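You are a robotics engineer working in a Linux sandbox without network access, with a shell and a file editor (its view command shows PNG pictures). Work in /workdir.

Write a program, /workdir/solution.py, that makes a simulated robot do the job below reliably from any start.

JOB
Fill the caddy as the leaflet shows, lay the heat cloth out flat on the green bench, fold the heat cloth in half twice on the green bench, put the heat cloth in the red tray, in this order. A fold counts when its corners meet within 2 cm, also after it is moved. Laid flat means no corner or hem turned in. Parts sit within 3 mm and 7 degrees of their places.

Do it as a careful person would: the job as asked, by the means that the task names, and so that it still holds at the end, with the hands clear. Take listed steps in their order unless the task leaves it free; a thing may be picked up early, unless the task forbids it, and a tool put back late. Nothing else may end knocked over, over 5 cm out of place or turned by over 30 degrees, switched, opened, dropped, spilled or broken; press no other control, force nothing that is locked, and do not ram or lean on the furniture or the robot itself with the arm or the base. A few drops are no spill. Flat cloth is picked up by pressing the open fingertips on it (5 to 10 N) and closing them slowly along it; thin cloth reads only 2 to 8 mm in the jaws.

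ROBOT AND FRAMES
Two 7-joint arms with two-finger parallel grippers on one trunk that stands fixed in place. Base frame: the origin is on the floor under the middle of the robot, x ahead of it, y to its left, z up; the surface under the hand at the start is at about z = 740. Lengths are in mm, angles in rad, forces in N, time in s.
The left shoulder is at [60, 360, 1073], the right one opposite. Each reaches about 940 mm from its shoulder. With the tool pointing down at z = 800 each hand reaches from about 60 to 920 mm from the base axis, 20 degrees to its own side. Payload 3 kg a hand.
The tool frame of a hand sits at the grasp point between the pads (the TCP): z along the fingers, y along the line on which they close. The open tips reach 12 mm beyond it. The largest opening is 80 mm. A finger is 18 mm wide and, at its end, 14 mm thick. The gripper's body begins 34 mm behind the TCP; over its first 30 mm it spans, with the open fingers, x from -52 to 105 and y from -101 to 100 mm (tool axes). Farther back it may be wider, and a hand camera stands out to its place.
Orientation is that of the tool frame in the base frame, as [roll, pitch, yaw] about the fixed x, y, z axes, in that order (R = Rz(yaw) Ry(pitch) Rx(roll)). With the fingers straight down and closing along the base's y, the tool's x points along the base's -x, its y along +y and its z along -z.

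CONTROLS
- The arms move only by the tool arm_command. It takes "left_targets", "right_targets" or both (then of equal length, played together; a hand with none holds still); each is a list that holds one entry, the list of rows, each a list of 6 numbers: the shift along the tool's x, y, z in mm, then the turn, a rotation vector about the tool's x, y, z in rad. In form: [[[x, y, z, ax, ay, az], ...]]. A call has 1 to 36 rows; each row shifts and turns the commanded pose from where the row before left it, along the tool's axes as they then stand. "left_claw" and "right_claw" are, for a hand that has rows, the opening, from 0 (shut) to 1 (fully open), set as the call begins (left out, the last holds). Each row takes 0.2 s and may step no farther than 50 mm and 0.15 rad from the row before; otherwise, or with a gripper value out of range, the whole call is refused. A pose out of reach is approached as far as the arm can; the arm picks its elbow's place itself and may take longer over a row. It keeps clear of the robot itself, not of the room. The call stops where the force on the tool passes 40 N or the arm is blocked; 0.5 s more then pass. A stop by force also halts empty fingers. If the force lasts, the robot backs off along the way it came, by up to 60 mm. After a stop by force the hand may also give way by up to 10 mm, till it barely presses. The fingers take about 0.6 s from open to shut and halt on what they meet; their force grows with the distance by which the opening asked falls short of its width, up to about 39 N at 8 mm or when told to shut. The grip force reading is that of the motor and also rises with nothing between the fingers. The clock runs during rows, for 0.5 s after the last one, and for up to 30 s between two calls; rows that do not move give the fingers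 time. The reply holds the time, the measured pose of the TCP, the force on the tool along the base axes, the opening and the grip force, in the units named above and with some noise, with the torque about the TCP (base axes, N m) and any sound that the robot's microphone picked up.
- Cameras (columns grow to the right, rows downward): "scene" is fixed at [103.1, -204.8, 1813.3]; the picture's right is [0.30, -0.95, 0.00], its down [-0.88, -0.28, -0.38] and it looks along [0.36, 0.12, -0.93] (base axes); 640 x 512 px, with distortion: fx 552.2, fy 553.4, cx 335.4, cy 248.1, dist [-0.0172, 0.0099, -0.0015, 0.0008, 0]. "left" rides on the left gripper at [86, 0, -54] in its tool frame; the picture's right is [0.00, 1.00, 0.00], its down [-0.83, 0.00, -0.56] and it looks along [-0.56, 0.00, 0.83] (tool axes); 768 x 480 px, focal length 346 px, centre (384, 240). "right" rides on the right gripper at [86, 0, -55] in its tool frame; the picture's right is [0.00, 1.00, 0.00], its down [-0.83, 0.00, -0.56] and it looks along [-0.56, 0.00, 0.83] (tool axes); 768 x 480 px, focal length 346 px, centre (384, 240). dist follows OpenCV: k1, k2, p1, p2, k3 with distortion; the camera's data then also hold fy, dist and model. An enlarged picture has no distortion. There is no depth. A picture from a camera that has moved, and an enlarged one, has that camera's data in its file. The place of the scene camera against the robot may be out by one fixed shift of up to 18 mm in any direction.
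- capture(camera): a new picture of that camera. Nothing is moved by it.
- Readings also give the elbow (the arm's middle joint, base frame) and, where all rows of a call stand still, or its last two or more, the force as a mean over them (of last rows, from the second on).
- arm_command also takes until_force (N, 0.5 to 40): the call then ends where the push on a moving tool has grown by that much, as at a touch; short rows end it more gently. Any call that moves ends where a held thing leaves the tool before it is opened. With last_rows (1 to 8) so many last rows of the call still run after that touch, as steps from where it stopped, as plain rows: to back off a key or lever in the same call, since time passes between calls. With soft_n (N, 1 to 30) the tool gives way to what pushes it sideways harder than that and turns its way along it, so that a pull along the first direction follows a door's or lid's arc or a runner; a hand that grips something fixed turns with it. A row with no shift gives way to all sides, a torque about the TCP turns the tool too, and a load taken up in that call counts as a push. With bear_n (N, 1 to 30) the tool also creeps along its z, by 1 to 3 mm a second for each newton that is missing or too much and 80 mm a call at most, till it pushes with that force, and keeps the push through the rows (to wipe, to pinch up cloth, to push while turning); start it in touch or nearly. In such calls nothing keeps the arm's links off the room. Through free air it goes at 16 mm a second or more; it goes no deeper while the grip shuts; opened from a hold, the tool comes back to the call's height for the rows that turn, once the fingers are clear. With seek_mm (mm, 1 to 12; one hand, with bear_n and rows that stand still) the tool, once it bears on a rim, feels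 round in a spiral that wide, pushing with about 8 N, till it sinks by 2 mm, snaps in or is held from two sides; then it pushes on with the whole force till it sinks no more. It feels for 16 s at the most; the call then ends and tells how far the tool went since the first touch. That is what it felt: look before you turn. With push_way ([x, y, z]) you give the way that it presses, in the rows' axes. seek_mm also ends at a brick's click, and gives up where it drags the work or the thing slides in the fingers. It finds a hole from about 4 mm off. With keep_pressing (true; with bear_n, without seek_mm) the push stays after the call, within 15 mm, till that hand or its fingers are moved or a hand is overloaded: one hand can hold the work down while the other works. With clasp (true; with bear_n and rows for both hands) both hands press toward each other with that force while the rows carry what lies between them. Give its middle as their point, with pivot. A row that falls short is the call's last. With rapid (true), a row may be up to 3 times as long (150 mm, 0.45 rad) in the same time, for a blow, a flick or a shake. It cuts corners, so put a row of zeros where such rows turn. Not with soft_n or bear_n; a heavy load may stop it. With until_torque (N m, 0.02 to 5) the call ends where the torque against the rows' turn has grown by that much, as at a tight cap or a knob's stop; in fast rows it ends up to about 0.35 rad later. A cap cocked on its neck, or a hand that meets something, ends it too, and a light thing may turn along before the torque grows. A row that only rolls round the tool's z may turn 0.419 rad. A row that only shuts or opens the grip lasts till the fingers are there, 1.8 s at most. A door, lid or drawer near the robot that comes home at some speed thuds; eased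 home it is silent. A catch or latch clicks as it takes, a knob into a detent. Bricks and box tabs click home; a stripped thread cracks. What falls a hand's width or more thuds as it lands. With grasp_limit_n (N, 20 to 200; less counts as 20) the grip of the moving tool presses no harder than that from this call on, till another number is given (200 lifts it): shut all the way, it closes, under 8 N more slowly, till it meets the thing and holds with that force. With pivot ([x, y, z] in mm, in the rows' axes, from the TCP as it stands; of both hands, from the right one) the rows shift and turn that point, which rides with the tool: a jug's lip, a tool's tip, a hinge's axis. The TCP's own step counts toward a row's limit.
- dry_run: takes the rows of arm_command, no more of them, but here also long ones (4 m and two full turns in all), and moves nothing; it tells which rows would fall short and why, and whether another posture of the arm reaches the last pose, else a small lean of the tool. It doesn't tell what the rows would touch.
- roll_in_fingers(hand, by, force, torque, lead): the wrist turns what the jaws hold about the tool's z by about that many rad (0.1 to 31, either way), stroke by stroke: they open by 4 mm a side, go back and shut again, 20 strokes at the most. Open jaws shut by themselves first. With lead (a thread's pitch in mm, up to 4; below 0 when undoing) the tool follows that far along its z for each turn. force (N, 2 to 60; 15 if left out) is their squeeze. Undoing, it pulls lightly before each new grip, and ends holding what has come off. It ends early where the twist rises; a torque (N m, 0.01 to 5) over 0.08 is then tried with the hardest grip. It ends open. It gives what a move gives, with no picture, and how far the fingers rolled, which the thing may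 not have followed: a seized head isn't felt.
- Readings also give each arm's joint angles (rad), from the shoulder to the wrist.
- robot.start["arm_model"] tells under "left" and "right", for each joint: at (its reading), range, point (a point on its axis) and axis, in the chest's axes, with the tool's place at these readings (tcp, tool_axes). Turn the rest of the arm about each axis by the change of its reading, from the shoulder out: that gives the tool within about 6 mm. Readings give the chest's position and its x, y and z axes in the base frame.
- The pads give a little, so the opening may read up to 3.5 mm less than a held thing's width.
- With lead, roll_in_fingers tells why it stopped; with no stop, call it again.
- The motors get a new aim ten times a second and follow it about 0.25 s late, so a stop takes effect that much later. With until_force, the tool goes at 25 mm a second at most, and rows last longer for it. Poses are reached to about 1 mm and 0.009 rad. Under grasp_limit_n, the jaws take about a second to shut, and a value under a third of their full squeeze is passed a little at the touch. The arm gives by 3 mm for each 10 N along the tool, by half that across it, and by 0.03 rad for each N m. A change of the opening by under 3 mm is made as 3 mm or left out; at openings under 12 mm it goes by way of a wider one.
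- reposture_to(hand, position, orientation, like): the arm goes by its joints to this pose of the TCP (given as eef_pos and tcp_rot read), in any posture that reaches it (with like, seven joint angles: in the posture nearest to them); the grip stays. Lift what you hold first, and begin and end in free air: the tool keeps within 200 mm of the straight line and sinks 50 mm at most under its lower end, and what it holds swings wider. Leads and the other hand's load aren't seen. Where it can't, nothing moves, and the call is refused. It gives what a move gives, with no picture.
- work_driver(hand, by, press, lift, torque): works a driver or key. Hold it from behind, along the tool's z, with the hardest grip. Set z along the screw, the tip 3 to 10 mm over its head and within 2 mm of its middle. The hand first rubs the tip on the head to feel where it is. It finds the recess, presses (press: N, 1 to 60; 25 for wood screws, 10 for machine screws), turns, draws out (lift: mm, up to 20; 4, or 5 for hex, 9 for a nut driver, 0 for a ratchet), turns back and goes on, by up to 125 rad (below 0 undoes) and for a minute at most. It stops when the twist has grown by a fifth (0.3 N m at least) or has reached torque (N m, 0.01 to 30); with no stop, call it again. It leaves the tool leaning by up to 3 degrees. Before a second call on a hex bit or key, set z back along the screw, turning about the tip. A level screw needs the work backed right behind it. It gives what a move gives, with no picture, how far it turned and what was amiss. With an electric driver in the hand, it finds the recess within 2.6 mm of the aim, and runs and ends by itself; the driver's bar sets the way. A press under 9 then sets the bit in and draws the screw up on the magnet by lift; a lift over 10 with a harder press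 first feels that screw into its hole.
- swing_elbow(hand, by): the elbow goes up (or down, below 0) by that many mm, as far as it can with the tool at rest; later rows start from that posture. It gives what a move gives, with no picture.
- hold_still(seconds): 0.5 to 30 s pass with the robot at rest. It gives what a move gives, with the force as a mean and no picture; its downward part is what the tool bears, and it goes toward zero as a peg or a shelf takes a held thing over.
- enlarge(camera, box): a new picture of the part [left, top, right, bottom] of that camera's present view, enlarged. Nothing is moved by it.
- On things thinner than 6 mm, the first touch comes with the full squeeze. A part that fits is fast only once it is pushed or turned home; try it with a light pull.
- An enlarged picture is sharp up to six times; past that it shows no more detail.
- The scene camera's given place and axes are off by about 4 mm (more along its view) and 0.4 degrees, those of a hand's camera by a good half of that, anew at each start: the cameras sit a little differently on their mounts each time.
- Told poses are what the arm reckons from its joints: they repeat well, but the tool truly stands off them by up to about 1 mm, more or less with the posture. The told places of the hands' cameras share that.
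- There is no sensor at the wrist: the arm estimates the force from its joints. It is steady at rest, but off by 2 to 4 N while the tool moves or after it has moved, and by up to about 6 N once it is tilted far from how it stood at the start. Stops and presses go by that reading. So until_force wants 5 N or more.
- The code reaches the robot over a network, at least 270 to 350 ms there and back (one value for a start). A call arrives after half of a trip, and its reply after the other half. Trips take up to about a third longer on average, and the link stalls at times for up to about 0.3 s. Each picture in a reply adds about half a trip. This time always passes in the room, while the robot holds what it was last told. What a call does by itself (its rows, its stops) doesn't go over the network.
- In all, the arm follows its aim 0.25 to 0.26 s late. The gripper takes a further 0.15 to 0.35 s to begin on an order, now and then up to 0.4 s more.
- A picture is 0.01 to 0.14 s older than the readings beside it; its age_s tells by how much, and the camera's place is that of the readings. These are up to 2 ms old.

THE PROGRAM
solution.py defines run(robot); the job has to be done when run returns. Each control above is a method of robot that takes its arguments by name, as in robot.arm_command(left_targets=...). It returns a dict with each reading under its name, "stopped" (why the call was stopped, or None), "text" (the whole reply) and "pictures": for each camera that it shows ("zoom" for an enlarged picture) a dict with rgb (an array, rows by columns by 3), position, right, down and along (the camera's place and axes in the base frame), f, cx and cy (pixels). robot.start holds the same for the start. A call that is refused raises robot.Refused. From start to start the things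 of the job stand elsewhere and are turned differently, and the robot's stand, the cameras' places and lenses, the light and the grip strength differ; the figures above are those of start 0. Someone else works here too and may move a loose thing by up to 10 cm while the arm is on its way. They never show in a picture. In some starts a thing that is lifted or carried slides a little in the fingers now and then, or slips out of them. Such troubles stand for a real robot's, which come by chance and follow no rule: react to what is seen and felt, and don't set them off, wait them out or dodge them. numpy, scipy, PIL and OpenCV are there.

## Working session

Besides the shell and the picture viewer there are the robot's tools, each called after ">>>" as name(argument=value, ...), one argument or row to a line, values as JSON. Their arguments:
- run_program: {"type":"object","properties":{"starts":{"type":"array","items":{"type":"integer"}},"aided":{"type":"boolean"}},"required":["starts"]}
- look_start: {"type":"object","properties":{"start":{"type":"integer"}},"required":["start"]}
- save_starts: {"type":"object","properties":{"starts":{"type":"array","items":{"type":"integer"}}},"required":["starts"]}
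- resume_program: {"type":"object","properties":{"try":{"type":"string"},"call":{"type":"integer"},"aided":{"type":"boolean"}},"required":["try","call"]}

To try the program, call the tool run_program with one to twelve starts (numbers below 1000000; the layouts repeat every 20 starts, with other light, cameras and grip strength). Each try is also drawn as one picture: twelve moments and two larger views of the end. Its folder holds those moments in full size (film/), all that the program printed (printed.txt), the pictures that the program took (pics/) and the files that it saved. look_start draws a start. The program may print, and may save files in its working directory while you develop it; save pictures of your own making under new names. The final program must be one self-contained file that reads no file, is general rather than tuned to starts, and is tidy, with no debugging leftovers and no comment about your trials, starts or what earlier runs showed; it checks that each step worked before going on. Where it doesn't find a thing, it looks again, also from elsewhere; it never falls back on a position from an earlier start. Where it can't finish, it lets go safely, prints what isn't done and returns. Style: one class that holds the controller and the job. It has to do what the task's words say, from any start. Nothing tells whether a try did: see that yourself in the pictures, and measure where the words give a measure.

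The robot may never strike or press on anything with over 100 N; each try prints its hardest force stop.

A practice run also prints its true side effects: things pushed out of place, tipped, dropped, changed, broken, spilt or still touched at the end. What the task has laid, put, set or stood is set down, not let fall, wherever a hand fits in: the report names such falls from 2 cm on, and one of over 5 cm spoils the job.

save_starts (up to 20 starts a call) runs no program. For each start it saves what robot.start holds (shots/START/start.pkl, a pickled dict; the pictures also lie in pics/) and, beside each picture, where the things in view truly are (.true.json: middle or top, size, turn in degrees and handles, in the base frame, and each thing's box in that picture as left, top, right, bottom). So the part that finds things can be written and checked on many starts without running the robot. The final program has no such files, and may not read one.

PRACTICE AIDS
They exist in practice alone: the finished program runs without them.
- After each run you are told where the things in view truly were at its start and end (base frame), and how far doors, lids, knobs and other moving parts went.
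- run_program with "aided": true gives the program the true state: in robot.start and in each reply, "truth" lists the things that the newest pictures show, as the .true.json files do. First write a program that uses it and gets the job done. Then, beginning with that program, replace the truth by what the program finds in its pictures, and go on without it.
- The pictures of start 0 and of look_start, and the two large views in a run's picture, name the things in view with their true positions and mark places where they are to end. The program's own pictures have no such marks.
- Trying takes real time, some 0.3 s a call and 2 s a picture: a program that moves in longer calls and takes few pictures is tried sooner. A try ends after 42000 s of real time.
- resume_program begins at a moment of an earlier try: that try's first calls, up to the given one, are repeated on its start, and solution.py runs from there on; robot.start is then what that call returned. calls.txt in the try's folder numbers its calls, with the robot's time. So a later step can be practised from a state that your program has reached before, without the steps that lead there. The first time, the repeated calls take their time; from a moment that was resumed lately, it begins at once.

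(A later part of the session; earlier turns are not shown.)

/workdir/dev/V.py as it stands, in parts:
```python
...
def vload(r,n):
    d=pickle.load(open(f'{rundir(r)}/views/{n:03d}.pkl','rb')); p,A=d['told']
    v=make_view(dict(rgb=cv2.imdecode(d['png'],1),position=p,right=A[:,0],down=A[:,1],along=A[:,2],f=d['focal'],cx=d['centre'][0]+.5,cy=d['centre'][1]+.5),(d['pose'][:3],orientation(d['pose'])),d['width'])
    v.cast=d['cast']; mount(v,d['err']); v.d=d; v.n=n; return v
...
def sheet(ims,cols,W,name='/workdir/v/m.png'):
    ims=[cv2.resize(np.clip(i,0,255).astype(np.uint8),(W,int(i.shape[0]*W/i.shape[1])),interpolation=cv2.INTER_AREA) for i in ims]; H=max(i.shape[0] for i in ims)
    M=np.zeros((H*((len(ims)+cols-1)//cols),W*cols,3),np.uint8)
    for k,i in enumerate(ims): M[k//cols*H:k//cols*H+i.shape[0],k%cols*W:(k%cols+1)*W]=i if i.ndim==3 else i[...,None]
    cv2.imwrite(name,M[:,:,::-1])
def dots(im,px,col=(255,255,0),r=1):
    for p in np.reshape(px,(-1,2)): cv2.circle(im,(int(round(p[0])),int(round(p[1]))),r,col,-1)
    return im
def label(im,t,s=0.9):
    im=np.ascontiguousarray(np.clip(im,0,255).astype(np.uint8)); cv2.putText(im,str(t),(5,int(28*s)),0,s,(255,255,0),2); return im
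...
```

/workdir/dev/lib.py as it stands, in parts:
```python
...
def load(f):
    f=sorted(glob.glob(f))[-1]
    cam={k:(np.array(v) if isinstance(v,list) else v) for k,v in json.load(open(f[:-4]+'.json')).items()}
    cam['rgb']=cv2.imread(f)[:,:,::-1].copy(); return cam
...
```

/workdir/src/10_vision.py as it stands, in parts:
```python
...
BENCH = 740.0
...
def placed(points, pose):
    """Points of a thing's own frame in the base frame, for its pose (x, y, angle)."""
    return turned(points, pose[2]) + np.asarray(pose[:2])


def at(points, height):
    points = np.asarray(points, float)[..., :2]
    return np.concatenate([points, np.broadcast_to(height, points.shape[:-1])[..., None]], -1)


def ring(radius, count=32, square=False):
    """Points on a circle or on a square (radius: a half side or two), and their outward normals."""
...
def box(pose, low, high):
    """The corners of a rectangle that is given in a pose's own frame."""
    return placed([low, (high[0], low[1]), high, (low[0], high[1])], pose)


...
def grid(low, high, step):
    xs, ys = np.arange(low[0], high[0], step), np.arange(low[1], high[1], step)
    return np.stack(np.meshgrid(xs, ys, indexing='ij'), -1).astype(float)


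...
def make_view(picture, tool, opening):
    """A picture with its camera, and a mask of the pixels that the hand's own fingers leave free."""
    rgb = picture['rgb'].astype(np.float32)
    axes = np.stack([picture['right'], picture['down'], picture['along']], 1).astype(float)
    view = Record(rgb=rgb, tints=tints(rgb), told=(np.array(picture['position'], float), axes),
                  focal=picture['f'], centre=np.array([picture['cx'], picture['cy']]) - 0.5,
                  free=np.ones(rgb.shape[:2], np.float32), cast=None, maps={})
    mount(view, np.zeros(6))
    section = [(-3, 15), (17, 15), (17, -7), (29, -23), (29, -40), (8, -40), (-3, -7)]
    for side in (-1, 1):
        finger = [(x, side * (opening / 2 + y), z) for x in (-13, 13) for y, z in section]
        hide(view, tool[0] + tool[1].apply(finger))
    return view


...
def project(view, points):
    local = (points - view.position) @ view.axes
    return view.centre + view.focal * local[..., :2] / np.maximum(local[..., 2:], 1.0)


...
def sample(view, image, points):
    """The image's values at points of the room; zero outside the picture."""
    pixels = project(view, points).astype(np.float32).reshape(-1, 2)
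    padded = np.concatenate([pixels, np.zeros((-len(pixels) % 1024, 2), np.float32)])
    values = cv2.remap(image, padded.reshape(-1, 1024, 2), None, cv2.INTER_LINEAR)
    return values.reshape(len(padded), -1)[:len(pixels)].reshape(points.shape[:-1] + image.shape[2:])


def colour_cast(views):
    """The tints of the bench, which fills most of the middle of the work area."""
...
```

>>> run_program(
  starts=[3,4,6,0,10,14,15,16,17,18,19,23],
)

```text
start 3: the program ran to its end; ended at 293 s after 144 calls; force stops 0; side effects: none; picture: runs/033_start3/film.png
truly, at the start (base frame, mm): wooden caddy middle [455.0, 296.0, 757.0], turned -107.0 degrees; green stringer tube middle [437.0, 440.0, 797.0], turned -109.0 degrees; red stringer tube middle [579.0, 364.0, 797.0], turned -104.0 degrees; blue stringer tube middle [564.0, 216.0, 797.0], turned -107.0 degrees; black stringer tube middle [669.0, 171.0, 797.0], turned -62.0 degrees; short candle middle [345.0, 414.0, 779.0], turned -54.0 degrees; short candle middle [426.0, 501.0, 779.0], turned -60.0 degrees; candle block middle [261.0, 315.0, 765.0], turned -32.0 degrees; glue bottle middle [310.0, 159.0, 784.0], turned 168.0 degrees; heat cloth middle [496.0, 13.0, 762.0], its own corners [[455.0, 98.0, 749.0], [431.0, -33.0, 743.0], [518.0, -133.0, 741.0], [519.0, 81.0, 741.0]], 29% lying open; green bench top [570.0, 43.0, 740.0], turned 90.0 degrees; kit tray top [440.0, -335.0, 744.0], turned -90.0 degrees; leaflet middle [713.0, 423.0, 873.0], turned -91.0 degrees; red tray middle [440.0, -335.0, 755.0], turned -90.0 degrees
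truly, at the end (base frame, mm): wooden caddy middle [459.0, 298.0, 757.0], turned -110.0 degrees; green stringer tube middle [464.0, 229.0, 805.0], turned -114.0 degrees; red stringer tube middle [507.0, 348.0, 805.0], turned -108.0 degrees; blue stringer tube middle [479.0, 269.0, 805.0], turned -112.0 degrees; black stringer tube middle [492.0, 308.0, 805.0], turned -68.0 degrees; short candle middle [452.0, 364.0, 787.0], turned 22.0 degrees; short candle middle [440.0, 326.0, 787.0], turned -89.0 degrees; candle block middle [426.0, 291.0, 773.0], turned -20.0 degrees; glue bottle middle [413.0, 251.0, 792.0], turned 154.0 degrees; heat cloth middle [496.0, 13.0, 762.0], its own corners [[455.0, 98.0, 749.0], [431.0, -33.0, 743.0], [518.0, -133.0, 741.0], [519.0, 81.0, 741.0]], 29% lying open; green bench top [570.0, 43.0, 740.0], turned 90.0 degrees; kit tray top [440.0, -335.0, 744.0], turned -90.0 degrees; leaflet middle [713.0, 423.0, 873.0], turned -91.0 degrees; red tray middle [440.0, -335.0, 755.0], turned -90.0 degrees

start 4: the program ran to its end; ended at 240 s after 131 calls; force stops 0; side effects: none; picture: runs/033_start4/film.png
truly, at the start (base frame, mm): wooden caddy middle [451.0, 182.0, 757.0], turned 85.0 degrees; green stringer tube middle [710.0, 236.0, 797.0], turned -69.0 degrees; red stringer tube middle [616.0, 190.0, 797.0], turned -118.0 degrees; blue stringer tube middle [639.0, 237.0, 797.0], turned -107.0 degrees; black stringer tube middle [556.0, 89.0, 797.0], turned -58.0 degrees; short candle middle [382.0, 335.0, 779.0], turned -106.0 degrees; short candle middle [522.0, 311.0, 779.0], turned -74.0 degrees; candle block middle [358.0, 236.0, 765.0], turned 84.0 degrees; glue bottle middle [470.0,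 465.0, 784.0], turned 47.0 degrees; heat cloth middle [550.0, -50.0, 760.0], its own corners [[518.0, 44.0, 748.0], [477.0, -81.0, 742.0], [569.0, -206.0, 741.0], [650.0, 25.0, 741.0]], 32% lying open; green bench top [670.0, -57.0, 740.0], turned 90.0 degrees; kit tray top [540.0, -435.0, 744.0], turned -90.0 degrees; leaflet middle [847.0, 226.0, 873.0], turned -92.0 degrees; red tray middle [540.0, -435.0, 755.0], turned -90.0 degrees
truly, at the end (base frame, mm): wooden caddy middle [452.0, 179.0, 757.0], turned 84.0 degrees; green stringer tube middle [430.0, 244.0, 805.0], turned -71.0 degrees; red stringer tube middle [417.0, 119.0, 805.0], turned -118.0 degrees; blue stringer tube middle [425.0, 203.0, 805.0], turned -106.0 degrees; black stringer tube middle [422.0, 161.0, 805.0], turned -58.0 degrees; short candle middle [477.0, 157.0, 787.0], turned -138.0 degrees; short candle middle [474.0, 117.0, 787.0], turned -75.0 degrees; candle block middle [481.0, 194.0, 773.0], turned 84.0 degrees; glue bottle middle [486.0, 234.0, 792.0], turned 46.0 degrees; heat cloth middle [550.0, -50.0, 760.0], its own corners [[518.0, 44.0, 748.0], [477.0, -81.0, 742.0], [569.0, -206.0, 741.0], [650.0, 25.0, 741.0]], 32% lying open; green bench top [670.0, -57.0, 740.0], turned 90.0 degrees; kit tray top [540.0, -435.0, 744.0], turned -90.0 degrees; red tray middle [540.0, -435.0, 755.0], turned -90.0 degrees

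start 6: the program ran to its end; ended at 298 s after 139 calls; force stops 0; side effects: none; picture: runs/033_start6/film.png
truly, at the start (base frame, mm): wooden caddy middle [446.0, 227.0, 757.0], turned -84.0 degrees; green stringer tube middle [590.0, 392.0, 797.0], turned -123.0 degrees; red stringer tube middle [572.0, 202.0, 797.0], turned -84.0 degrees; blue stringer tube middle [609.0, 295.0, 797.0], turned -84.0 degrees; black stringer tube middle [630.0, 222.0, 797.0], turned -128.0 degrees; short candle middle [398.0, 441.0, 779.0], turned -66.0 degrees; short candle middle [311.0, 361.0, 779.0], turned -79.0 degrees; candle block middle [589.0, 520.0, 765.0], turned -144.0 degrees; glue bottle middle [323.0, 151.0, 784.0], turned 113.0 degrees; heat cloth middle [581.0, -35.0, 758.0], its own corners [[565.0, 28.0, 741.0], [535.0, -104.0, 752.0], [598.0, -187.0, 741.0], [690.0, 72.0, 741.0]], 37% lying open; green bench top [620.0, -7.0, 740.0], turned 90.0 degrees; leaflet middle [806.0, 272.0, 873.0], turned -97.0 degrees; red tray middle [490.0, -385.0, 755.0], turned -90.0 degrees
truly, at the end (base frame, mm): wooden caddy middle [453.0, 233.0, 757.0], turned -86.0 degrees; green stringer tube middle [486.0, 172.0, 805.0], turned -124.0 degrees; red stringer tube middle [477.0, 299.0, 805.0], turned -84.0 degrees; blue stringer tube middle [483.0, 214.0, 805.0], turned -86.0 degrees; black stringer tube middle [480.0, 256.0, 805.0], turned -131.0 degrees; short candle middle [424.0, 251.0, 787.0], turned -111.0 degrees; short candle middle [421.0, 291.0, 787.0], turned 140.0 degrees; candle block middle [427.0, 213.0, 773.0], turned -176.0 degrees; glue bottle middle [430.0, 172.0, 792.0], turned 112.0 degrees; heat cloth middle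 [581.0, -35.0, 758.0], its own corners [[565.0, 28.0, 741.0], [535.0, -104.0, 752.0], [598.0, -187.0, 741.0], [690.0, 72.0, 741.0]], 37% lying open; green bench top [620.0, -7.0, 740.0], turned 90.0 degrees; kit tray top [490.0, -385.0, 744.0], turned -90.0 degrees; red tray middle [490.0, -385.0, 755.0], turned -90.0 degrees; leaflet middle [806.0, 272.0, 873.0], turned -97.0 degrees

start 0: the program ran to its end; ended at 239 s after 131 calls; force stops 0; side effects: none; picture: runs/033_start0/film.png
truly, at the start (base frame, mm): wooden caddy middle [434.0, 250.0, 757.0], turned 25.0 degrees; green stringer tube middle [587.0, 342.0, 797.0], turned -82.0 degrees; red stringer tube middle [608.0, 216.0, 797.0], turned -75.0 degrees; blue stringer tube middle [428.0, 53.0, 797.0], turned -102.0 degrees; black stringer tube middle [591.0, 126.0, 797.0], turned -124.0 degrees; short candle middle [283.0, 350.0, 779.0], turned -97.0 degrees; short candle middle [257.0, 141.0, 779.0], turned -62.0 degrees; candle block middle [532.0, 37.0, 765.0], turned -132.0 degrees; glue bottle middle [347.0, -111.0, 784.0], turned 85.0 degrees; heat cloth middle [491.0, -115.0, 759.0], its own corners [[451.0, -11.0, 741.0], [424.0, -156.0, 753.0], [492.0, -268.0, 753.0], [606.0, -71.0, 741.0]], 37% lying open; green bench top [570.0, -107.0, 740.0], turned 90.0 degrees; kit tray top [440.0, -485.0, 744.0], turned -90.0 degrees; red tray middle [440.0, -485.0, 755.0], turned -90.0 degrees; leaflet middle [771.0, 85.0, 873.0], turned -80.0 degrees
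truly, at the end (base frame, mm): wooden caddy middle [433.0, 248.0, 757.0], turned 25.0 degrees; green stringer tube middle [478.0, 300.0, 805.0], turned -82.0 degrees; red stringer tube middle [365.0, 247.0, 805.0], turned -75.0 degrees; blue stringer tube middle [441.0, 282.0, 805.0], turned -103.0 degrees; black stringer tube middle [402.0, 265.0, 805.0], turned -124.0 degrees; short candle middle [391.0, 198.0, 787.0], turned -127.0 degrees; short candle middle [428.0, 215.0, 787.0], turned -65.0 degrees; candle block middle [463.0, 232.0, 773.0], turned -154.0 degrees; glue bottle middle [499.0, 249.0, 792.0], turned 88.0 degrees; heat cloth middle [491.0, -115.0, 759.0], its own corners [[451.0, -11.0, 741.0], [424.0, -156.0, 753.0], [492.0, -268.0, 753.0], [606.0, -71.0, 741.0]], 37% lying open; green bench top [570.0, -107.0, 740.0], turned 90.0 degrees; kit tray top [440.0, -485.0, 744.0], turned -90.0 degrees; red tray middle [440.0, -485.0, 755.0], turned -90.0 degrees; leaflet middle [771.0, 85.0, 873.0], turned -80.0 degrees

start 10: the program ran to its end; ended at 179 s after 77 calls; force stops 0; side effects: none; picture: runs/033_start10/film.png
truly, at the start (base frame, mm): wooden caddy middle [469.0, 394.0, 757.0], turned 88.0 degrees; green stringer tube middle [564.0, 405.0, 797.0], turned -91.0 degrees; red stringer tube middle [566.0, 348.0, 797.0], turned -87.0 degrees; blue stringer tube middle [515.0, 185.0, 797.0], turned -56.0 degrees; black stringer tube middle [507.0, 238.0, 797.0], turned -64.0 degrees; short candle middle [290.0, 386.0, 779.0], turned -112.0 degrees; short candle middle [366.0, 433.0, 779.0], turned -116.0 degrees; candle block middle [412.0, 204.0, 765.0], turned -146.0 degrees; glue bottle middle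 [269.0, 276.0, 784.0], turned 101.0 degrees; heat cloth middle [508.0, -64.0, 759.0], its own corners [[496.0, -2.0, 741.0], [446.0, -122.0, 747.0], [509.0, -206.0, 741.0], [565.0, 8.0, 741.0]], 30% lying open; green bench top [570.0, -7.0, 740.0], turned 90.0 degrees; kit tray top [440.0, -385.0, 744.0], turned -90.0 degrees; leaflet middle [708.0, 362.0, 873.0], turned -87.0 degrees; red tray middle [440.0, -385.0, 755.0], turned -90.0 degrees
truly, at the end (base frame, mm): wooden caddy middle [469.0, 394.0, 757.0], turned 88.0 degrees; green stringer tube middle [564.0, 405.0, 797.0], turned -91.0 degrees; red stringer tube middle [437.0, 333.0, 805.0], turned -90.0 degrees; blue stringer tube middle [515.0, 185.0, 797.0], turned -56.0 degrees; black stringer tube middle [507.0, 238.0, 797.0], turned -64.0 degrees; heat cloth middle [508.0, -64.0, 759.0], its own corners [[496.0, -2.0, 741.0], [446.0, -122.0, 747.0], [509.0, -206.0, 741.0], [565.0, 8.0, 741.0]], 30% lying open; green bench top [570.0, -7.0, 740.0], turned 90.0 degrees; kit tray top [440.0, -385.0, 744.0], turned -90.0 degrees; red tray middle [440.0, -385.0, 755.0], turned -90.0 degrees
UNFINISHED the left hand cannot get to [ 189. -270. 1007.]

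start 14: the program ran to its end; ended at 254 s after 139 calls; force stops 0; side effects: none; picture: runs/033_start14/film.png
truly, at the start (base frame, mm): wooden caddy middle [509.0, 473.0, 757.0], turned 88.0 degrees; green stringer tube middle [600.0, 277.0, 797.0], turned -82.0 degrees; red stringer tube middle [542.0, 294.0, 797.0], turned -83.0 degrees; blue stringer tube middle [666.0, 150.0, 797.0], turned -113.0 degrees; black stringer tube middle [661.0, 247.0, 797.0], turned -76.0 degrees; short candle middle [417.0, 464.0, 779.0], turned -115.0 degrees; short candle middle [429.0, 338.0, 779.0], turned -78.0 degrees; candle block middle [605.0, 425.0, 765.0], turned 99.0 degrees; glue bottle middle [537.0, 239.0, 784.0], turned 91.0 degrees; heat cloth middle [547.0, -53.0, 759.0], its own corners [[515.0, 38.0, 748.0], [447.0, -61.0, 751.0], [546.0, -197.0, 741.0], [639.0, -23.0, 741.0]], 34% lying open; green bench top [670.0, -7.0, 740.0], turned 90.0 degrees; kit tray top [540.0, -385.0, 744.0], turned -90.0 degrees; red tray middle [540.0, -385.0, 755.0], turned -90.0 degrees; leaflet middle [850.0, 299.0, 873.0], turned -101.0 degrees
truly, at the end (base frame, mm): wooden caddy middle [509.0, 473.0, 757.0], turned 88.0 degrees; green stringer tube middle [483.0, 537.0, 805.0], turned -84.0 degrees; red stringer tube middle [479.0, 411.0, 805.0], turned -86.0 degrees; blue stringer tube middle [482.0, 494.0, 805.0], turned -115.0 degrees; black stringer tube middle [480.0, 452.0, 805.0], turned -78.0 degrees; short candle middle [536.0, 453.0, 787.0], turned -110.0 degrees; short candle middle [534.0, 413.0, 787.0], turned -79.0 degrees; candle block middle [538.0, 490.0, 773.0], turned 88.0 degrees; glue bottle middle [539.0,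 532.0, 792.0], turned 93.0 degrees; heat cloth middle [547.0, -53.0, 759.0], its own corners [[515.0, 38.0, 748.0], [447.0, -61.0, 751.0], [546.0, -197.0, 741.0], [639.0, -23.0, 741.0]], 34% lying open; green bench top [670.0, -7.0, 740.0], turned 90.0 degrees; kit tray top [540.0, -385.0, 744.0], turned -90.0 degrees; red tray middle [540.0, -385.0, 755.0], turned -90.0 degrees; leaflet middle [850.0, 299.0, 873.0], turned -101.0 degrees

start 15: the program ran to its end; ended at 1801 s after 727 calls; force stops 0; side effects: none; picture: runs/033_start15/film.png
truly, at the start (base frame, mm): wooden caddy middle [396.0, 235.0, 757.0], turned -165.0 degrees; green stringer tube middle [642.0, 458.0, 797.0], turned -66.0 degrees; red stringer tube middle [553.0, 395.0, 797.0], turned -90.0 degrees; blue stringer tube middle [550.0, 313.0, 797.0], turned -81.0 degrees; black stringer tube middle [554.0, 252.0, 797.0], turned -112.0 degrees; short candle middle [328.0, 518.0, 779.0], turned -118.0 degrees; short candle middle [266.0, 372.0, 779.0], turned -93.0 degrees; candle block middle [417.0, 360.0, 765.0], turned -73.0 degrees; glue bottle middle [415.0, 455.0, 784.0], turned -114.0 degrees; heat cloth middle [448.0, 10.0, 760.0], its own corners [[416.0, 89.0, 767.0], [362.0, -9.0, 745.0], [439.0, -132.0, 741.0], [575.0, 84.0, 741.0]], 34% lying open; green bench top [570.0, 43.0, 740.0], turned 90.0 degrees; leaflet middle [773.0, 340.0, 873.0], turned -91.0 degrees
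truly, at the end (base frame, mm): wooden caddy middle [397.0, 235.0, 757.0], turned -164.0 degrees; green stringer tube middle [344.0, 191.0, 805.0], turned -70.0 degrees; red stringer tube middle [466.0, 224.0, 805.0], turned -98.0 degrees; blue stringer tube middle [385.0, 203.0, 805.0], turned -80.0 degrees; black stringer tube middle [426.0, 213.0, 805.0], turned -110.0 degrees; short candle middle [448.0, 279.0, 787.0], turned -117.0 degrees; candle block middle [417.0, 360.0, 765.0], turned -73.0 degrees; glue bottle middle [415.0, 455.0, 784.0], turned -114.0 degrees; heat cloth middle [461.0, -12.0, 747.0], its own corners [[384.0, 135.0, 751.0], [353.0, 7.0, 741.0], [472.0, -194.0, 741.0], [640.0, 48.0, 741.0]], 53% lying open; green bench top [570.0, 43.0, 740.0], turned 90.0 degrees; kit tray top [440.0, -335.0, 744.0], turned -90.0 degrees; red tray middle [440.0, -335.0, 755.0], turned -90.0 degrees
UNFINISHED the candle part could not be put in the caddy

start 16: the program ran to its end; ended at 303 s after 145 calls; force stops 0; side effects: none; picture: runs/033_start16/film.png
truly, at the start (base frame, mm): wooden caddy middle [520.0, 327.0, 757.0], turned -82.0 degrees; green stringer tube middle [617.0, 415.0, 797.0], turned -101.0 degrees; red stringer tube middle [622.0, 293.0, 797.0], turned -71.0 degrees; blue stringer tube middle [617.0, 201.0, 797.0], turned -62.0 degrees; black stringer tube middle [615.0, 124.0, 797.0], turned -69.0 degrees; short candle middle [412.0, 465.0, 779.0], turned -113.0 degrees; short candle middle [356.0, 261.0, 779.0], turned -127.0 degrees; candle block middle [559.0, 172.0, 765.0], turned -37.0 degrees; glue bottle middle [445.0, 543.0, 784.0], turned 109.0 degrees; heat cloth middle [537.0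, -25.0, 759.0], its own corners [[526.0, 71.0, 747.0], [455.0, -52.0, 741.0], [498.0, -168.0, 741.0], [672.0, 14.0, 741.0]], 30% lying open; green bench top [670.0, -7.0, 740.0], turned 90.0 degrees; kit tray top [540.0, -385.0, 744.0], turned -90.0 degrees; leaflet middle [829.0, 302.0, 873.0], turned -99.0 degrees
truly, at the end (base frame, mm): wooden caddy middle [512.0, 330.0, 757.0], turned -85.0 degrees; green stringer tube middle [546.0, 270.0, 805.0], turned -107.0 degrees; red stringer tube middle [535.0, 396.0, 805.0], turned -74.0 degrees; blue stringer tube middle [542.0, 312.0, 805.0], turned -66.0 degrees; black stringer tube middle [539.0, 354.0, 805.0], turned -73.0 degrees; short candle middle [479.0, 388.0, 787.0], turned -127.0 degrees; short candle middle [482.0, 347.0, 787.0], turned -175.0 degrees; candle block middle [486.0, 310.0, 773.0], turned -85.0 degrees; glue bottle middle [488.0, 267.0, 792.0], turned 108.0 degrees; heat cloth middle [537.0, -25.0, 759.0], its own corners [[526.0, 71.0, 747.0], [455.0, -52.0, 741.0], [498.0, -168.0, 741.0], [672.0, 14.0, 741.0]], 30% lying open; green bench top [670.0, -7.0, 740.0], turned 90.0 degrees; kit tray top [540.0, -385.0, 744.0], turned -90.0 degrees; red tray middle [540.0, -385.0, 755.0], turned -90.0 degrees; leaflet middle [829.0, 302.0, 873.0], turned -99.0 degrees

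start 17: the program ran to its end; ended at 251 s after 131 calls; force stops 0; side effects: none; picture: runs/033_start17/film.png
truly, at the start (base frame, mm): wooden caddy middle [512.0, 123.0, 757.0], turned 175.0 degrees; green stringer tube middle [654.0, 380.0, 797.0], turned -55.0 degrees; red stringer tube middle [596.0, 215.0, 797.0], turned -72.0 degrees; blue stringer tube middle [625.0, 321.0, 797.0], turned -81.0 degrees; black stringer tube middle [775.0, 93.0, 797.0], turned -86.0 degrees; short candle middle [499.0, 435.0, 779.0], turned -122.0 degrees; short candle middle [500.0, 377.0, 779.0], turned -97.0 degrees; candle block middle [413.0, 454.0, 765.0], turned -136.0 degrees; glue bottle middle [628.0, 451.0, 784.0], turned 21.0 degrees; heat cloth middle [622.0, -56.0, 759.0], its own corners [[585.0, 23.0, 746.0], [533.0, -115.0, 741.0], [651.0, -112.0, 769.0], [701.0, -35.0, 741.0]], 32% lying open; green bench top [670.0, -7.0, 740.0], turned 90.0 degrees; kit tray top [540.0, -385.0, 744.0], turned -90.0 degrees; leaflet middle [835.0, 365.0, 873.0], turned -97.0 degrees; red tray middle [540.0, -385.0, 755.0], turned -90.0 degrees
truly, at the end (base frame, mm): wooden caddy middle [516.0, 123.0, 757.0], turned 174.0 degrees; green stringer tube middle [450.0, 102.0, 805.0], turned -57.0 degrees; red stringer tube middle [575.0, 90.0, 805.0], turned -72.0 degrees; blue stringer tube middle [492.0, 98.0, 805.0], turned -82.0 degrees; black stringer tube middle [533.0, 93.0, 805.0], turned -87.0 degrees; short candle middle [537.0, 149.0, 787.0], turned -122.0 degrees; short candle middle [578.0, 145.0, 787.0], turned -99.0 degrees; candle block middle [500.0, 154.0, 773.0], turned 174.0 degrees; glue bottle middle [458.0, 159.0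, 792.0], turned 20.0 degrees; heat cloth middle [622.0, -56.0, 759.0], its own corners [[585.0, 23.0, 746.0], [533.0, -115.0, 741.0], [651.0, -112.0, 769.0], [701.0, -35.0, 741.0]], 32% lying open; green bench top [670.0, -7.0, 740.0], turned 90.0 degrees; kit tray top [540.0, -385.0, 744.0], turned -90.0 degrees; red tray middle [540.0, -385.0, 755.0], turned -90.0 degrees

start 18: the program ran to its end; ended at 311 s after 157 calls; force stops 0; side effects: none; picture: runs/033_start18/film.png
truly, at the start (base frame, mm): wooden caddy middle [499.0, 246.0, 757.0], turned -61.0 degrees; green stringer tube middle [542.0, 391.0, 797.0], turned -92.0 degrees; red stringer tube middle [613.0, 413.0, 797.0], turned -76.0 degrees; blue stringer tube middle [666.0, 189.0, 797.0], turned -113.0 degrees; black stringer tube middle [646.0, 279.0, 797.0], turned -71.0 degrees; short candle middle [448.0, 481.0, 779.0], turned -109.0 degrees; short candle middle [405.0, 381.0, 779.0], turned -57.0 degrees; candle block middle [335.0, 321.0, 765.0], turned -173.0 degrees; glue bottle middle [351.0, 153.0, 784.0], turned 48.0 degrees; heat cloth middle [537.0, 56.0, 761.0], its own corners [[473.0, 130.0, 751.0], [480.0, -6.0, 741.0], [583.0, -83.0, 741.0], [626.0, 169.0, 742.0]], 35% lying open; green bench top [620.0, 43.0, 740.0], turned 90.0 degrees; leaflet middle [811.0, 289.0, 873.0], turned -91.0 degrees; red tray middle [490.0, -335.0, 755.0], turned -90.0 degrees
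truly, at the end (base frame, mm): wooden caddy middle [495.0, 250.0, 757.0], turned -62.0 degrees; green stringer tube middle [549.0, 207.0, 805.0], turned -93.0 degrees; red stringer tube middle [490.0, 319.0, 805.0], turned -76.0 degrees; blue stringer tube middle [529.0, 244.0, 805.0], turned -115.0 degrees; black stringer tube middle [509.0, 282.0, 805.0], turned -73.0 degrees; short candle middle [442.0, 290.0, 787.0], turned -109.0 degrees; short candle middle [461.0, 254.0, 787.0], turned -101.0 degrees; candle block middle [479.0, 220.0, 773.0], turned 28.0 degrees; glue bottle middle [498.0, 183.0, 792.0], turned 46.0 degrees; heat cloth middle [537.0, 56.0, 761.0], its own corners [[473.0, 130.0, 751.0], [480.0, -6.0, 741.0], [583.0, -83.0, 741.0], [626.0, 169.0, 742.0]], 35% lying open; green bench top [620.0, 43.0, 740.0], turned 90.0 degrees; kit tray top [490.0, -335.0, 744.0], turned -90.0 degrees; red tray middle [490.0, -335.0, 755.0], turned -90.0 degrees; leaflet middle [811.0, 289.0, 873.0], turned -91.0 degrees

start 19: the program ran to its end; ended at 255 s after 133 calls; force stops 0; side effects: none; picture: runs/033_start19/film.png
truly, at the start (base frame, mm): wooden caddy middle [578.0, 426.0, 757.0], turned 76.0 degrees; green stringer tube middle [776.0, 330.0, 797.0], turned -57.0 degrees; red stringer tube middle [631.0, 206.0, 797.0], turned -79.0 degrees; blue stringer tube middle [681.0, 282.0, 797.0], turned -117.0 degrees; black stringer tube middle [722.0, 161.0, 797.0], turned -107.0 degrees; short candle middle [415.0, 391.0, 779.0], turned -85.0 degrees; short candle middle [462.0, 390.0, 779.0], turned -52.0 degrees; candle block middle [571.0, 244.0, 765.0], turned -140.0 degrees; glue bottle middle [776.0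, 179.0, 784.0], turned 174.0 degrees; heat cloth middle [570.0, -36.0, 760.0], its own corners [[539.0, 56.0, 749.0], [489.0, -58.0, 742.0], [560.0, -187.0, 741.0], [682.0, 15.0, 741.0]], 32% lying open; green bench top [720.0, -7.0, 740.0], turned 90.0 degrees; kit tray top [590.0, -385.0, 744.0], turned -90.0 degrees; red tray middle [590.0, -385.0, 755.0], turned -90.0 degrees
truly, at the end (base frame, mm): wooden caddy middle [576.0, 419.0, 757.0], turned 75.0 degrees; green stringer tube middle [566.0, 488.0, 805.0], turned -57.0 degrees; red stringer tube middle [532.0, 366.0, 805.0], turned -80.0 degrees; blue stringer tube middle [555.0, 447.0, 805.0], turned -118.0 degrees; black stringer tube middle [544.0, 406.0, 805.0], turned -109.0 degrees; short candle middle [588.0, 354.0, 787.0], turned -85.0 degrees; short candle middle [598.0, 394.0, 787.0], turned 87.0 degrees; candle block middle [608.0, 430.0, 773.0], turned -105.0 degrees; glue bottle middle [618.0, 469.0, 792.0], turned -21.0 degrees; heat cloth middle [570.0, -36.0, 760.0], its own corners [[539.0, 56.0, 749.0], [489.0, -58.0, 742.0], [560.0, -187.0, 741.0], [682.0, 15.0, 741.0]], 32% lying open; green bench top [720.0, -7.0, 740.0], turned 90.0 degrees; kit tray top [590.0, -385.0, 744.0], turned -90.0 degrees; red tray middle [590.0, -385.0, 755.0], turned -90.0 degrees

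start 23: the program ran to its end; ended at 292 s after 144 calls; force stops 0; side effects: none; picture: runs/033_start23/film.png
truly, at the start (base frame, mm): wooden caddy middle [455.0, 296.0, 757.0], turned -107.0 degrees; green stringer tube middle [437.0, 440.0, 797.0], turned -109.0 degrees; red stringer tube middle [579.0, 364.0, 797.0], turned -104.0 degrees; blue stringer tube middle [564.0, 216.0, 797.0], turned -107.0 degrees; black stringer tube middle [669.0, 171.0, 797.0], turned -62.0 degrees; short candle middle [345.0, 414.0, 779.0], turned -54.0 degrees; short candle middle [427.0, 501.0, 779.0], turned -60.0 degrees; candle block middle [261.0, 315.0, 765.0], turned -32.0 degrees; glue bottle middle [310.0, 158.0, 784.0], turned 168.0 degrees; heat cloth middle [496.0, 13.0, 762.0], its own corners [[455.0, 98.0, 749.0], [431.0, -33.0, 743.0], [518.0, -133.0, 741.0], [519.0, 81.0, 741.0]], 29% lying open; green bench top [570.0, 43.0, 740.0], turned 90.0 degrees; kit tray top [440.0, -335.0, 744.0], turned -90.0 degrees; leaflet middle [714.0, 423.0, 873.0], turned -91.0 degrees; red tray middle [440.0, -335.0, 755.0], turned -90.0 degrees
truly, at the end (base frame, mm): wooden caddy middle [457.0, 295.0, 757.0], turned -108.0 degrees; green stringer tube middle [464.0, 226.0, 805.0], turned -113.0 degrees; red stringer tube middle [503.0, 346.0, 805.0], turned -107.0 degrees; blue stringer tube middle [477.0, 266.0, 805.0], turned -111.0 degrees; black stringer tube middle [490.0, 306.0, 805.0], turned -66.0 degrees; short candle middle [448.0, 360.0, 787.0], turned 24.0 degrees; short candle middle [435.0, 322.0, 787.0], turned -86.0 degrees; candle block middle [424.0, 286.0, 773.0], turned -18.0 degrees; glue bottle middle [412.0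, 246.0, 792.0], turned 158.0 degrees; heat cloth middle [496.0, 13.0, 762.0], its own corners [[455.0, 98.0, 749.0], [431.0, -33.0, 743.0], [518.0, -133.0, 741.0], [519.0, 81.0, 741.0]], 29% lying open; green bench top [570.0, 43.0, 740.0], turned 90.0 degrees; kit tray top [440.0, -335.0, 744.0], turned -90.0 degrees; red tray middle [440.0, -335.0, 755.0], turned -90.0 degrees; leaflet middle [714.0, 423.0, 873.0], turned -91.0 degrees
```

```bash
cd /workdir && cat runs/033_start10/log.txt | cut -c1-330; echo; grep -v "^\[.*\] \(depth\|caddy\|take True\)" runs/033_start15/log.txt | cut -c1-200 | sed -n '10,48p'; grep -h tops runs/033_*/log.txt | sed 's/np.float32//g; s/[()\x27]//g'; grep -c "move" runs/033_*/log.txt
```

```text
[26] survey 
[43] calibrate_camera (['red', 'black', 'blue', 'green'], ([ 0.45,  1.6 , -1.06, -0.  ,  0.  ,  0.  ]), ([470.03, 394.14,  87.49]))
[43] find_loose [('red', ([ 488., -212.,    0.]), False), ('black', ([238.,  55.,   0.]), False), ('blue', ([515., 185.,   0.]), True), ('block', ([412., 205.,  40.]), True), ('glue', ([270., 275.,   0.]), True)]
[43] plan_transfer red [ 487.5 -212.5    0. ] pick [-175.    0.] place -173 g90 s0 d0 room [60.   57.01]
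[58] fit red [ 489.34 -212.01   -0.  ] 0.0
[61] fit red [ 486.17 -215.57   -0.  ] 0.29
[86] survey 
[86] find_loose [('red', ([570., 348.,   0.]), True), ('black', ([238.,  78.,   0.]), False), ('blue', ([515., 185.,   0.]), True), ('block', ([412., 205.,  40.]), True), ('glue', ([270., 275.,   0.]), True)]
[86] plan_transfer red [570.  347.5   0. ] pick [-170.    0.] place -172 g90 s0 d0 room [68.51 57.3 ]
[104] fit red [567.51 347.93  -0.  ] 0.8
[109] take True w21.8
[112] caddy [ 0.53 -0.39 -0.  ] 1.0
[119] depth 747.9 [-0.2 -0.4  0.3] 21.8
[122] plan_transfer black [237.5  77.5   0. ] pick [-150.    0.] place -148 g90 s0 d0 room [122.14   3.16]
[126] fit black [244.85  70.28  -0.  ] 0.48
[130] fit black [236.95  76.9    0.  ] 0.12
[154] survey 
[154] find_loose [('black', ([510., 238.,   0.]), False), ('blue', ([515., 185.,   0.]), True), ('block', ([412., 205.,  40.]), True), ('glue', ([270., 275.,   0.]), True)]
[169] move (['left hand out of reach, approached as far as the arm can: row 11 (row 11: the arm would meet the other arm; short by 24.0 mm and 0.052 rad)'], [('left', ([ 313., -179., 1086.,  -57.,   29.,    0.]), ([ 189., -270., 1007.,  -78.,   34.,    0.]))])
[174] reset_posture 
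[179] move (['left hand out of reach, approached as far as the arm can: row 15 (row 15: the arm would meet the other arm; short by 28.0 mm and 0.07 rad)'], [('left', ([ 235., -164., 1068.,  -65.,   28.,    0.]), ([ 189., -270., 1007.,  -78.,   34.,    0.]))])
[179] end
[179] 

[86] plan_transfer red [552.5 395.    0. ] pick [-150.    0.] place -149 g90 s0 d0 room [13.62 33.  ]
[103] fit red [553.76 395.05   0.  ] 1.0
[121] plan_transfer black [555.  252.5   0. ] pick [-135.    0.] place -135 g90 s0 d0 room [13.16 10.91]
[124] fit black [555.41 252.38  -0.  ] 0.88
[142] plan_transfer blue [552.5 312.5   0. ] pick [-175.    0.] place -175 g90 s0 d0 room [61.06 13.75]
[146] fit blue [550.78 312.91  -0.  ] 0.95
[164] plan_transfer green [642.5 457.5   0. ] pick [-150.    0.] place -150 g90 s0 d0 room [13.39 13.17]
[169] fit green [643.   457.72   0.  ] 1.0
[207] plan_transfer candle [327.5 520.    0. ] pick [-110.    0.] place -109 g58 s0 d0 room [13.82  5.31]
[212] fit candle [329.29 517.89  -0.  ] 0.94
[232] plan_transfer candle [422.5 362.5   0. ] pick [-95.   0.] place -95 g72 s0 d0 room [10.4  2. ]
[236] fit candle [418.95 371.72   0.  ] 0.3
[240] fit candle [414.35 366.61   0.  ] 0.26
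[261] survey 
[261] find_loose [('candle', ([422., 362.,   0.]), False), ('block', ([418., 360.,  20.]), True), ('glue', ([415., 452.,   0.]), True)]
[275] lying candle [480.28 -65.37 118.72] 0.57
[275] righting namespace(pick=([476.69, -58.81, 757.  , -61.28, -27.  ,   0.  ]), foot=([498.25, -98.17, 749.  ]), upright=True, pitch=63, cost=-20.0)
[293] take False w34.2
[298] lying candle [494.12 -84.13 148.64] 0.48
[298] righting namespace(pick=([ 487.73,  -80.24,  757.  , -211.36,   48.  ,    0.  ]), foot=([ 526.05, -103.6 ,  749.  ]), upright=True, pitch=-42, cost=-20.0)
[313] take False w33.9
[322] lying candle [536.03 -76.98  51.52] 0.51
[322] righting namespace(pick=([ 540.68,  -71.13,  757.  , -128.48,  -27.  ,    0.  ]), foot=([ 512.75, -106.26,  749.  ]), upright=True, pitch=63, cost=-20.0)
[336] take False w33.9
[345] lying candle [571.56  52.37  96.23] 0.44
[345] righting namespace(pick=([572.37,  44.93, 757.  , -83.77,  48.  ,   0.  ]), foot=([567.5 ,  89.55, 749.  ]), upright=True, pitch=-42, cost=-20.0)
[356] take False w33.9
[361] lying candle [519.34  12.7   58.62] 0.43
[361] righting namespace(pick=([ 515.44,    6.31,  757.  , -121.38,   48.  ,    0.  ]), foot=([538.81,  44.63, 749.  ]), upright=True, pitch=-42, cost=-20.0)
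[374] take False w33.9
[380] lying candle [581.16  48.82  90.35] 0.44
[380] righting namespace(pick=([581.2 ,  41.34, 757.  , -89.65,  48.  ,   0.  ]), foot=([580.93,  86.22, 749.  ]), upright=True, pitch=-42, cost=-20.0)
[392] take False w33.9
[397] lying candle [ 447.04 -100.13  110.43] 0.43
[397] righting namespace(pick=([444.43, -93.12, 757.  , -69.57, -27.  ,   0.  ]), foot=([ 460.09, -135.17,  749.  ]), upright=True, pitch=63, cost=-20.0)
[410] take False w33.9
[415] lying candle [499.54 -86.11 138.08] 0.44
[415] righting namespace(pick=([ 505.11,  -91.1 ,  757.  , -221.92,  -27.  ,    0.  ]), foot=([471.71, -61.12, 749.  ]), upright=True, pitch=63, cost=-20.0)
[432] take False w34.2
[238] tops [red, 1.0, black, 1.0, blue, 1.0, green, 1.0, candle, 0.93, candle, 0.98, block, 1.0, glue, 1.0]
[253] tops [red, 1.0, black, 1.0, blue, 1.0, green, 1.0, candle, 1.0, candle, 1.0, block, 1.0, glue, 0.86]
[302] tops [red, 1.0, black, 1.0, blue, 1.0, green, 1.0, candle, 1.0, candle, 1.0, block, 1.0, glue, 0.62]
[250] tops [red, 1.0, black, 0.97, blue, 1.0, green, 1.0, candle, 0.93, candle, 0.92, block, 1.0, glue, 0.77]
[310] tops [red, 1.0, black, 0.75, blue, 1.0, green, 1.0, candle, 1.0, candle, 1.0, block, 1.0, glue, 0.64]
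[254] tops [red, 1.0, black, 1.0, blue, 1.0, green, 1.0, candle, 1.0, candle, 1.0, block, 1.0, glue, 0.89]
[291] tops [red, 1.0, black, 0.97, blue, 1.0, green, 1.0, candle, 1.0, candle, 1.0, block, 1.0, glue, 0.7]
[292] tops [red, 1.0, black, 0.79, blue, 1.0, green, 1.0, candle, 1.0, candle, 1.0, block, 1.0, glue, 0.92]
[239] tops [red, 1.0, black, 1.0, blue, 1.0, green, 1.0, candle, 0.99, candle, 1.0, block, 1.0, glue, 0.95]
[297] tops [red, 0.62, black, 0.62, blue, 0.86, green, 0.96, candle, 0.68, candle, 0.8, block, 1.0, glue, 0.38]
runs/033_start0/log.txt:0
runs/033_start10/log.txt:2
runs/033_start14/log.txt:0
runs/033_start15/log.txt:4
runs/033_start16/log.txt:0
runs/033_start17/log.txt:0
runs/033_start18/log.txt:1
runs/033_start19/log.txt:0
runs/033_start23/log.txt:0
runs/033_start3/log.txt:0
runs/033_start4/log.txt:0
runs/033_start6/log.txt:0
```

```bash
cd /workdir && cat > /tmp/a.py <<'EOF'
exec(open('/workdir/dev/V.py').read().split("if __name__")[0])
ims=[]
for r in ('033_start10','033_start15'):
    C=vload(r,11); K=C.d['known']; print(K, C.cast)
    for n in (1,2,3,5):
        v=vload(r,n); im=label(v.rgb,n)
        for P,c in ((K['bench'],(255,255,0)),(box(K['leaflet'],(0,-210),(193,210)),(255,0,255)),(box(K['tray'],(-115,-115),(115,115)),(0,255,255))):
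            Q=np.concatenate([np.linspace(a,b,60) for a,b in zip(P,np.roll(P,-1,0))]); dots(im,project(v,at(Q,740)),c)
        ims.append(im)
sheet(ims,4,480)
EOF
python /tmp/a.py
```

```text
{'caddy': array([470.03, 394.14,  87.49]), 'leaflet': array([ 914., -238.,    0.]), 'bench': array([[ 214.63, -565.44],
       [ 913.95, -570.16],
       [ 920.02,  327.87],
       [ 220.69,  332.6 ]]), 'tray': array([ 437., -384.,    0.])} [-0.2  -0.11  5.09]
{'caddy': array([397.34, 234.91, 195.33]), 'leaflet': array([674., 334.,   0.]), 'bench': array([[ 220., -570.],
       [ 915., -570.],
       [ 915.,  655.],
       [ 220.,  655.]]), 'tray': array([ 437., -336.,    0.])} [-0.15 -0.21  4.76]
```

View /workdir/v/m.png

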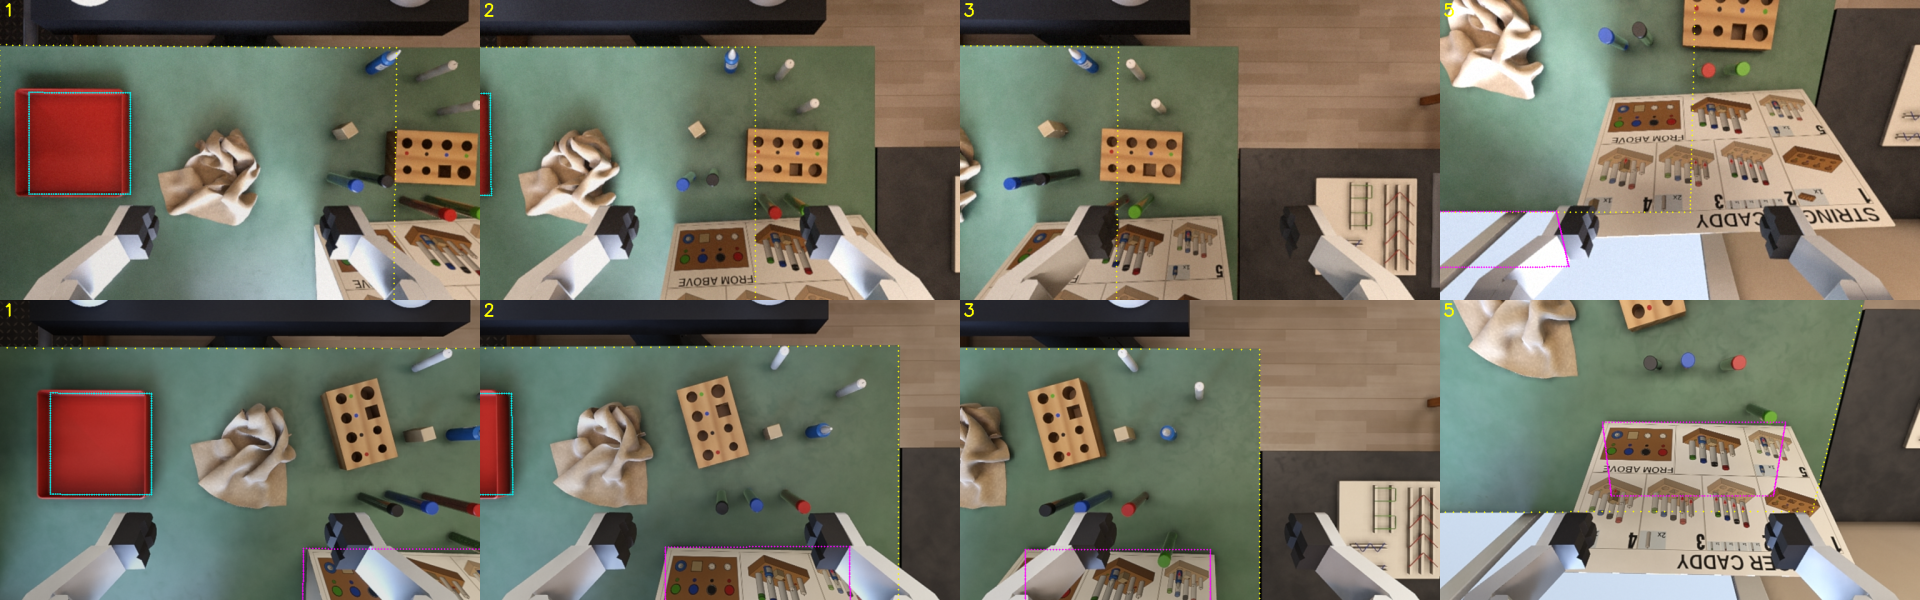

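```bash
cd /workdir && cat dev/tsurvey.py dev/truth.py; cat > /tmp/a.py <<'EOF'
exec(open('/workdir/dev/V.py').read().split("if __name__")[0])
import json
def truth(s):
    out={}
    for f in glob.glob(f'/workdir/shots/{s%20}/pics/*.true.json'):
        d=json.load(open(f)); d=d if isinstance(d,list) else d.get('things',d)
        for t in d:
            c=t.get('centre') or t.get('top'); out[t['name'],tuple(np.round(c[:2],-1))]=t
    return list(out.values())
rows=[]
for r in sorted(glob.glob('/workdir/runs/03[123]_*')):
    r=os.path.basename(r); s=int(r.split('start')[1]); V=[vload(r,n) for n in range(1,7)]; T=truth(s)
    area=at(grid((380,-250),(700,500),6),BENCH)
    seen=np.concatenate([sample(v,v.tints,area)[sample(v,v.free,area)>.99] for v in V]); c0=colour_cast(V)
    b=seen[(np.abs(seen[:,0]-c0[0])<0.13)&(np.abs(seen[:,1]-c0[1])<0.3)]
    lo=b[b[:,1]<np.percentile(b[:,1],30)]; c1=np.median(lo,0)
    def col(name,h):
        P=[at(np.array(t['centre'][:2])+ring(4,6)[0],h) for t in T if t['name']==name]
        if not P: return np.full(3,np.nan)
        P=np.concatenate(P); return np.median(np.concatenate([sample(v,v.tints,P)[sample(v,v.free,P)>.99] for v in V]),0)
    cad=vload(r,11).d['known']['caddy']; P=at(placed(grid((-80,-8),(80,-2),3).reshape(-1,2),cad),774); w=np.median(np.concatenate([sample(v,v.tints,P)[sample(v,v.free,P)>.99] for v in V]),0)
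    rows.append((s,c0,c1,w,col('short candle',815),col('candle block',790),col('black stringer tube',853),np.percentile(b[:,0],[5,95]),np.percentile(b[:,1],[5,95])))
for k,nm in ((1,'c0'),(2,'c1'),(3,'wood')):
    for j,n in ((1,'c0'),(2,'c1'),(3,'wood'),(4,'candle'),(5,'block'),(6,'black')):
        D=np.array([r[j]-r[k] for r in rows]); print(nm,n,np.nanmean(D,0),np.nanstd(D,0),np.nanmin(D,0),np.nanmax(D,0))
print(np.array([np.r_[r[7]-r[2][0],r[8]-r[2][1]] for r in rows]).T)
EOF
python /tmp/a.py
```

```text
exec(open('/workdir/dev/V.py').read().split("if __name__")[0])
from truth import truth
NAME={'short candle':'candle','candle block':'block','glue bottle':'glue',**{c+' stringer tube':c for c in TUBE_COLOURS}}
for r in sorted(glob.glob('/workdir/runs/'+sys.argv[1]+'*')):
    r=os.path.basename(r); T=truth(int(r.split('start')[1])); V=[vload(r,n) for n in range(1,12)]; K=V[10].d['known']
    for v in V: v.cast=V[10].cast; mount(v,V[10].d['err'])
    cells = grid((200, -400), (900, 720), 2.5).reshape(-1, 2)
    cells = cells[(gap(K['bench'], cells) < 0) & (gap(box(K['leaflet'], (0, -210), (193, 210)), cells) > 8)& (gap(box(K['caddy'], np.negative(CADDY_HALF), CADDY_HALF), cells) > 8)]
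    out=[]
    for full,n in NAME.items():
        if len(sys.argv)>2 and n not in sys.argv[2:]: continue
        ts=[t for t in T if t['name']==full]
        if not ts: continue
        F=find_parts(V[:6],n,cells,len(ts)+1); e=max(min(norm(p[:2]-t['centre'][:2]) for p,_ in F[:-1]) for t in ts)
        out.append(f"{n[:5]}{'' if e<7 else f'!!!{e:.0f}'} {F[-2][1]:.2f}/{F[-1][1]:.2f}"+(f'{F[-1][0][:2].astype(int)}' if F[-2][1]-F[-1][1]<.2 else ''))
    print(r,*out)
import json,glob,numpy as np
def truth(s):
    T=[]
    for f in sorted(glob.glob(f'/workdir/shots/{s%20}/pics/000_*.true.json')):
        for t in json.load(open(f))['things']:
            k=t.get('centre',t.get('top'))
            if not any(u['name']==t['name'] and u.get('centre',u.get('top'))==k for u in T): T.append(t)
    return T
c0 c0 [0. 0. 0.] [0. 0. 0.] [0. 0. 0.] [0. 0. 0.]
c0 c1 [ 0.   -0.03 -0.04] [0.02 0.02 0.08] [-0.02 -0.11 -0.41] [ 0.1  -0.01  0.03]
c0 wood [ 0.45 -0.21  0.16] [0.04 0.04 0.09] [ 0.32 -0.37 -0.18] [ 0.56 -0.17  0.33]
c0 candle [0.2  0.12 0.55] [0.04 0.05 0.16] [0.12 0.01 0.06] [0.31 0.25 0.98]
c0 block [ 0.28 -0.02  0.43] [0.03 0.04 0.1 ] [ 0.23 -0.12  0.11] [0.36 0.05 0.71]
c0 black [ 0.2   0.18 -0.83] [0.04 0.05 0.18] [ 0.07  0.05 -1.13] [ 0.31  0.3  -0.41]
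c1 c0 [-0.    0.03  0.04] [0.02 0.02 0.08] [-0.1   0.01 -0.03] [0.02 0.11 0.41]
c1 c1 [0. 0. 0.] [0. 0. 0.] [0. 0. 0.] [0. 0. 0.]
c1 wood [ 0.45 -0.18  0.21] [0.03 0.03 0.06] [ 0.33 -0.27  0.12] [ 0.52 -0.13  0.43]
c1 candle [0.19 0.16 0.6 ] [0.03 0.05 0.14] [0.1  0.04 0.16] [0.25 0.28 1.01]
c1 block [0.27 0.01 0.47] [0.02 0.03 0.08] [ 0.22 -0.07  0.33] [0.31 0.09 0.73]
c1 black [ 0.19  0.21 -0.79] [0.04 0.04 0.19] [ 0.05  0.09 -1.1 ] [ 0.24  0.33 -0.31]
wood c0 [-0.45  0.21 -0.16] [0.04 0.04 0.09] [-0.56  0.17 -0.33] [-0.32  0.37  0.18]
wood c1 [-0.45  0.18 -0.21] [0.03 0.03 0.06] [-0.52  0.13 -0.43] [-0.33  0.27 -0.12]
wood wood [0. 0. 0.] [0. 0. 0.] [0. 0. 0.] [0. 0. 0.]
wood candle [-0.25  0.34  0.39] [0.04 0.05 0.14] [-0.31  0.21 -0.1 ] [-0.08  0.41  0.71]
wood block [-0.17  0.19  0.26] [0.03 0.04 0.08] [-0.22  0.09  0.08] [-0.08  0.25  0.44]
wood black [-0.25  0.39 -0.99] [0.04 0.06 0.17] [-0.36  0.24 -1.28] [-0.1   0.56 -0.57]
[[-0.03 -0.09 -0.02 -0.06 -0.03 -0.05 -0.05 -0.06 -0.05 -0.06 -0.06 -0.04 -0.06 -0.07 -0.03 -0.07 -0.05 -0.13 -0.02 -0.12 -0.08 -0.06 -0.04 -0.05 -0.08 -0.05 -0.04 -0.05]
 [ 0.05  0.03  0.06  0.04  0.05  0.05  0.04  0.04  0.04  0.03  0.04  0.04  0.06  0.03  0.04  0.04  0.03  0.02  0.05  0.04  0.04  0.04  0.05  0.04  0.03  0.05  0.04  0.04]
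 [-0.01 -0.03 -0.01 -0.02 -0.01 -0.02 -0.01 -0.02 -0.02 -0.02 -0.01 -0.01 -0.02 -0.01 -0.01 -0.02 -0.02 -0.07 -0.01 -0.02 -0.02 -0.02 -0.02 -0.02 -0.02 -0.02 -0.01 -0.02]
 [ 0.04  0.08  0.05  0.11  0.04  0.08  0.05  0.05  0.09  0.12  0.06  0.04  0.18  0.11  0.03  0.11  0.07  0.17  0.04  0.2   0.09  0.1   0.05  0.05  0.08  0.08  0.06  0.09]]
```

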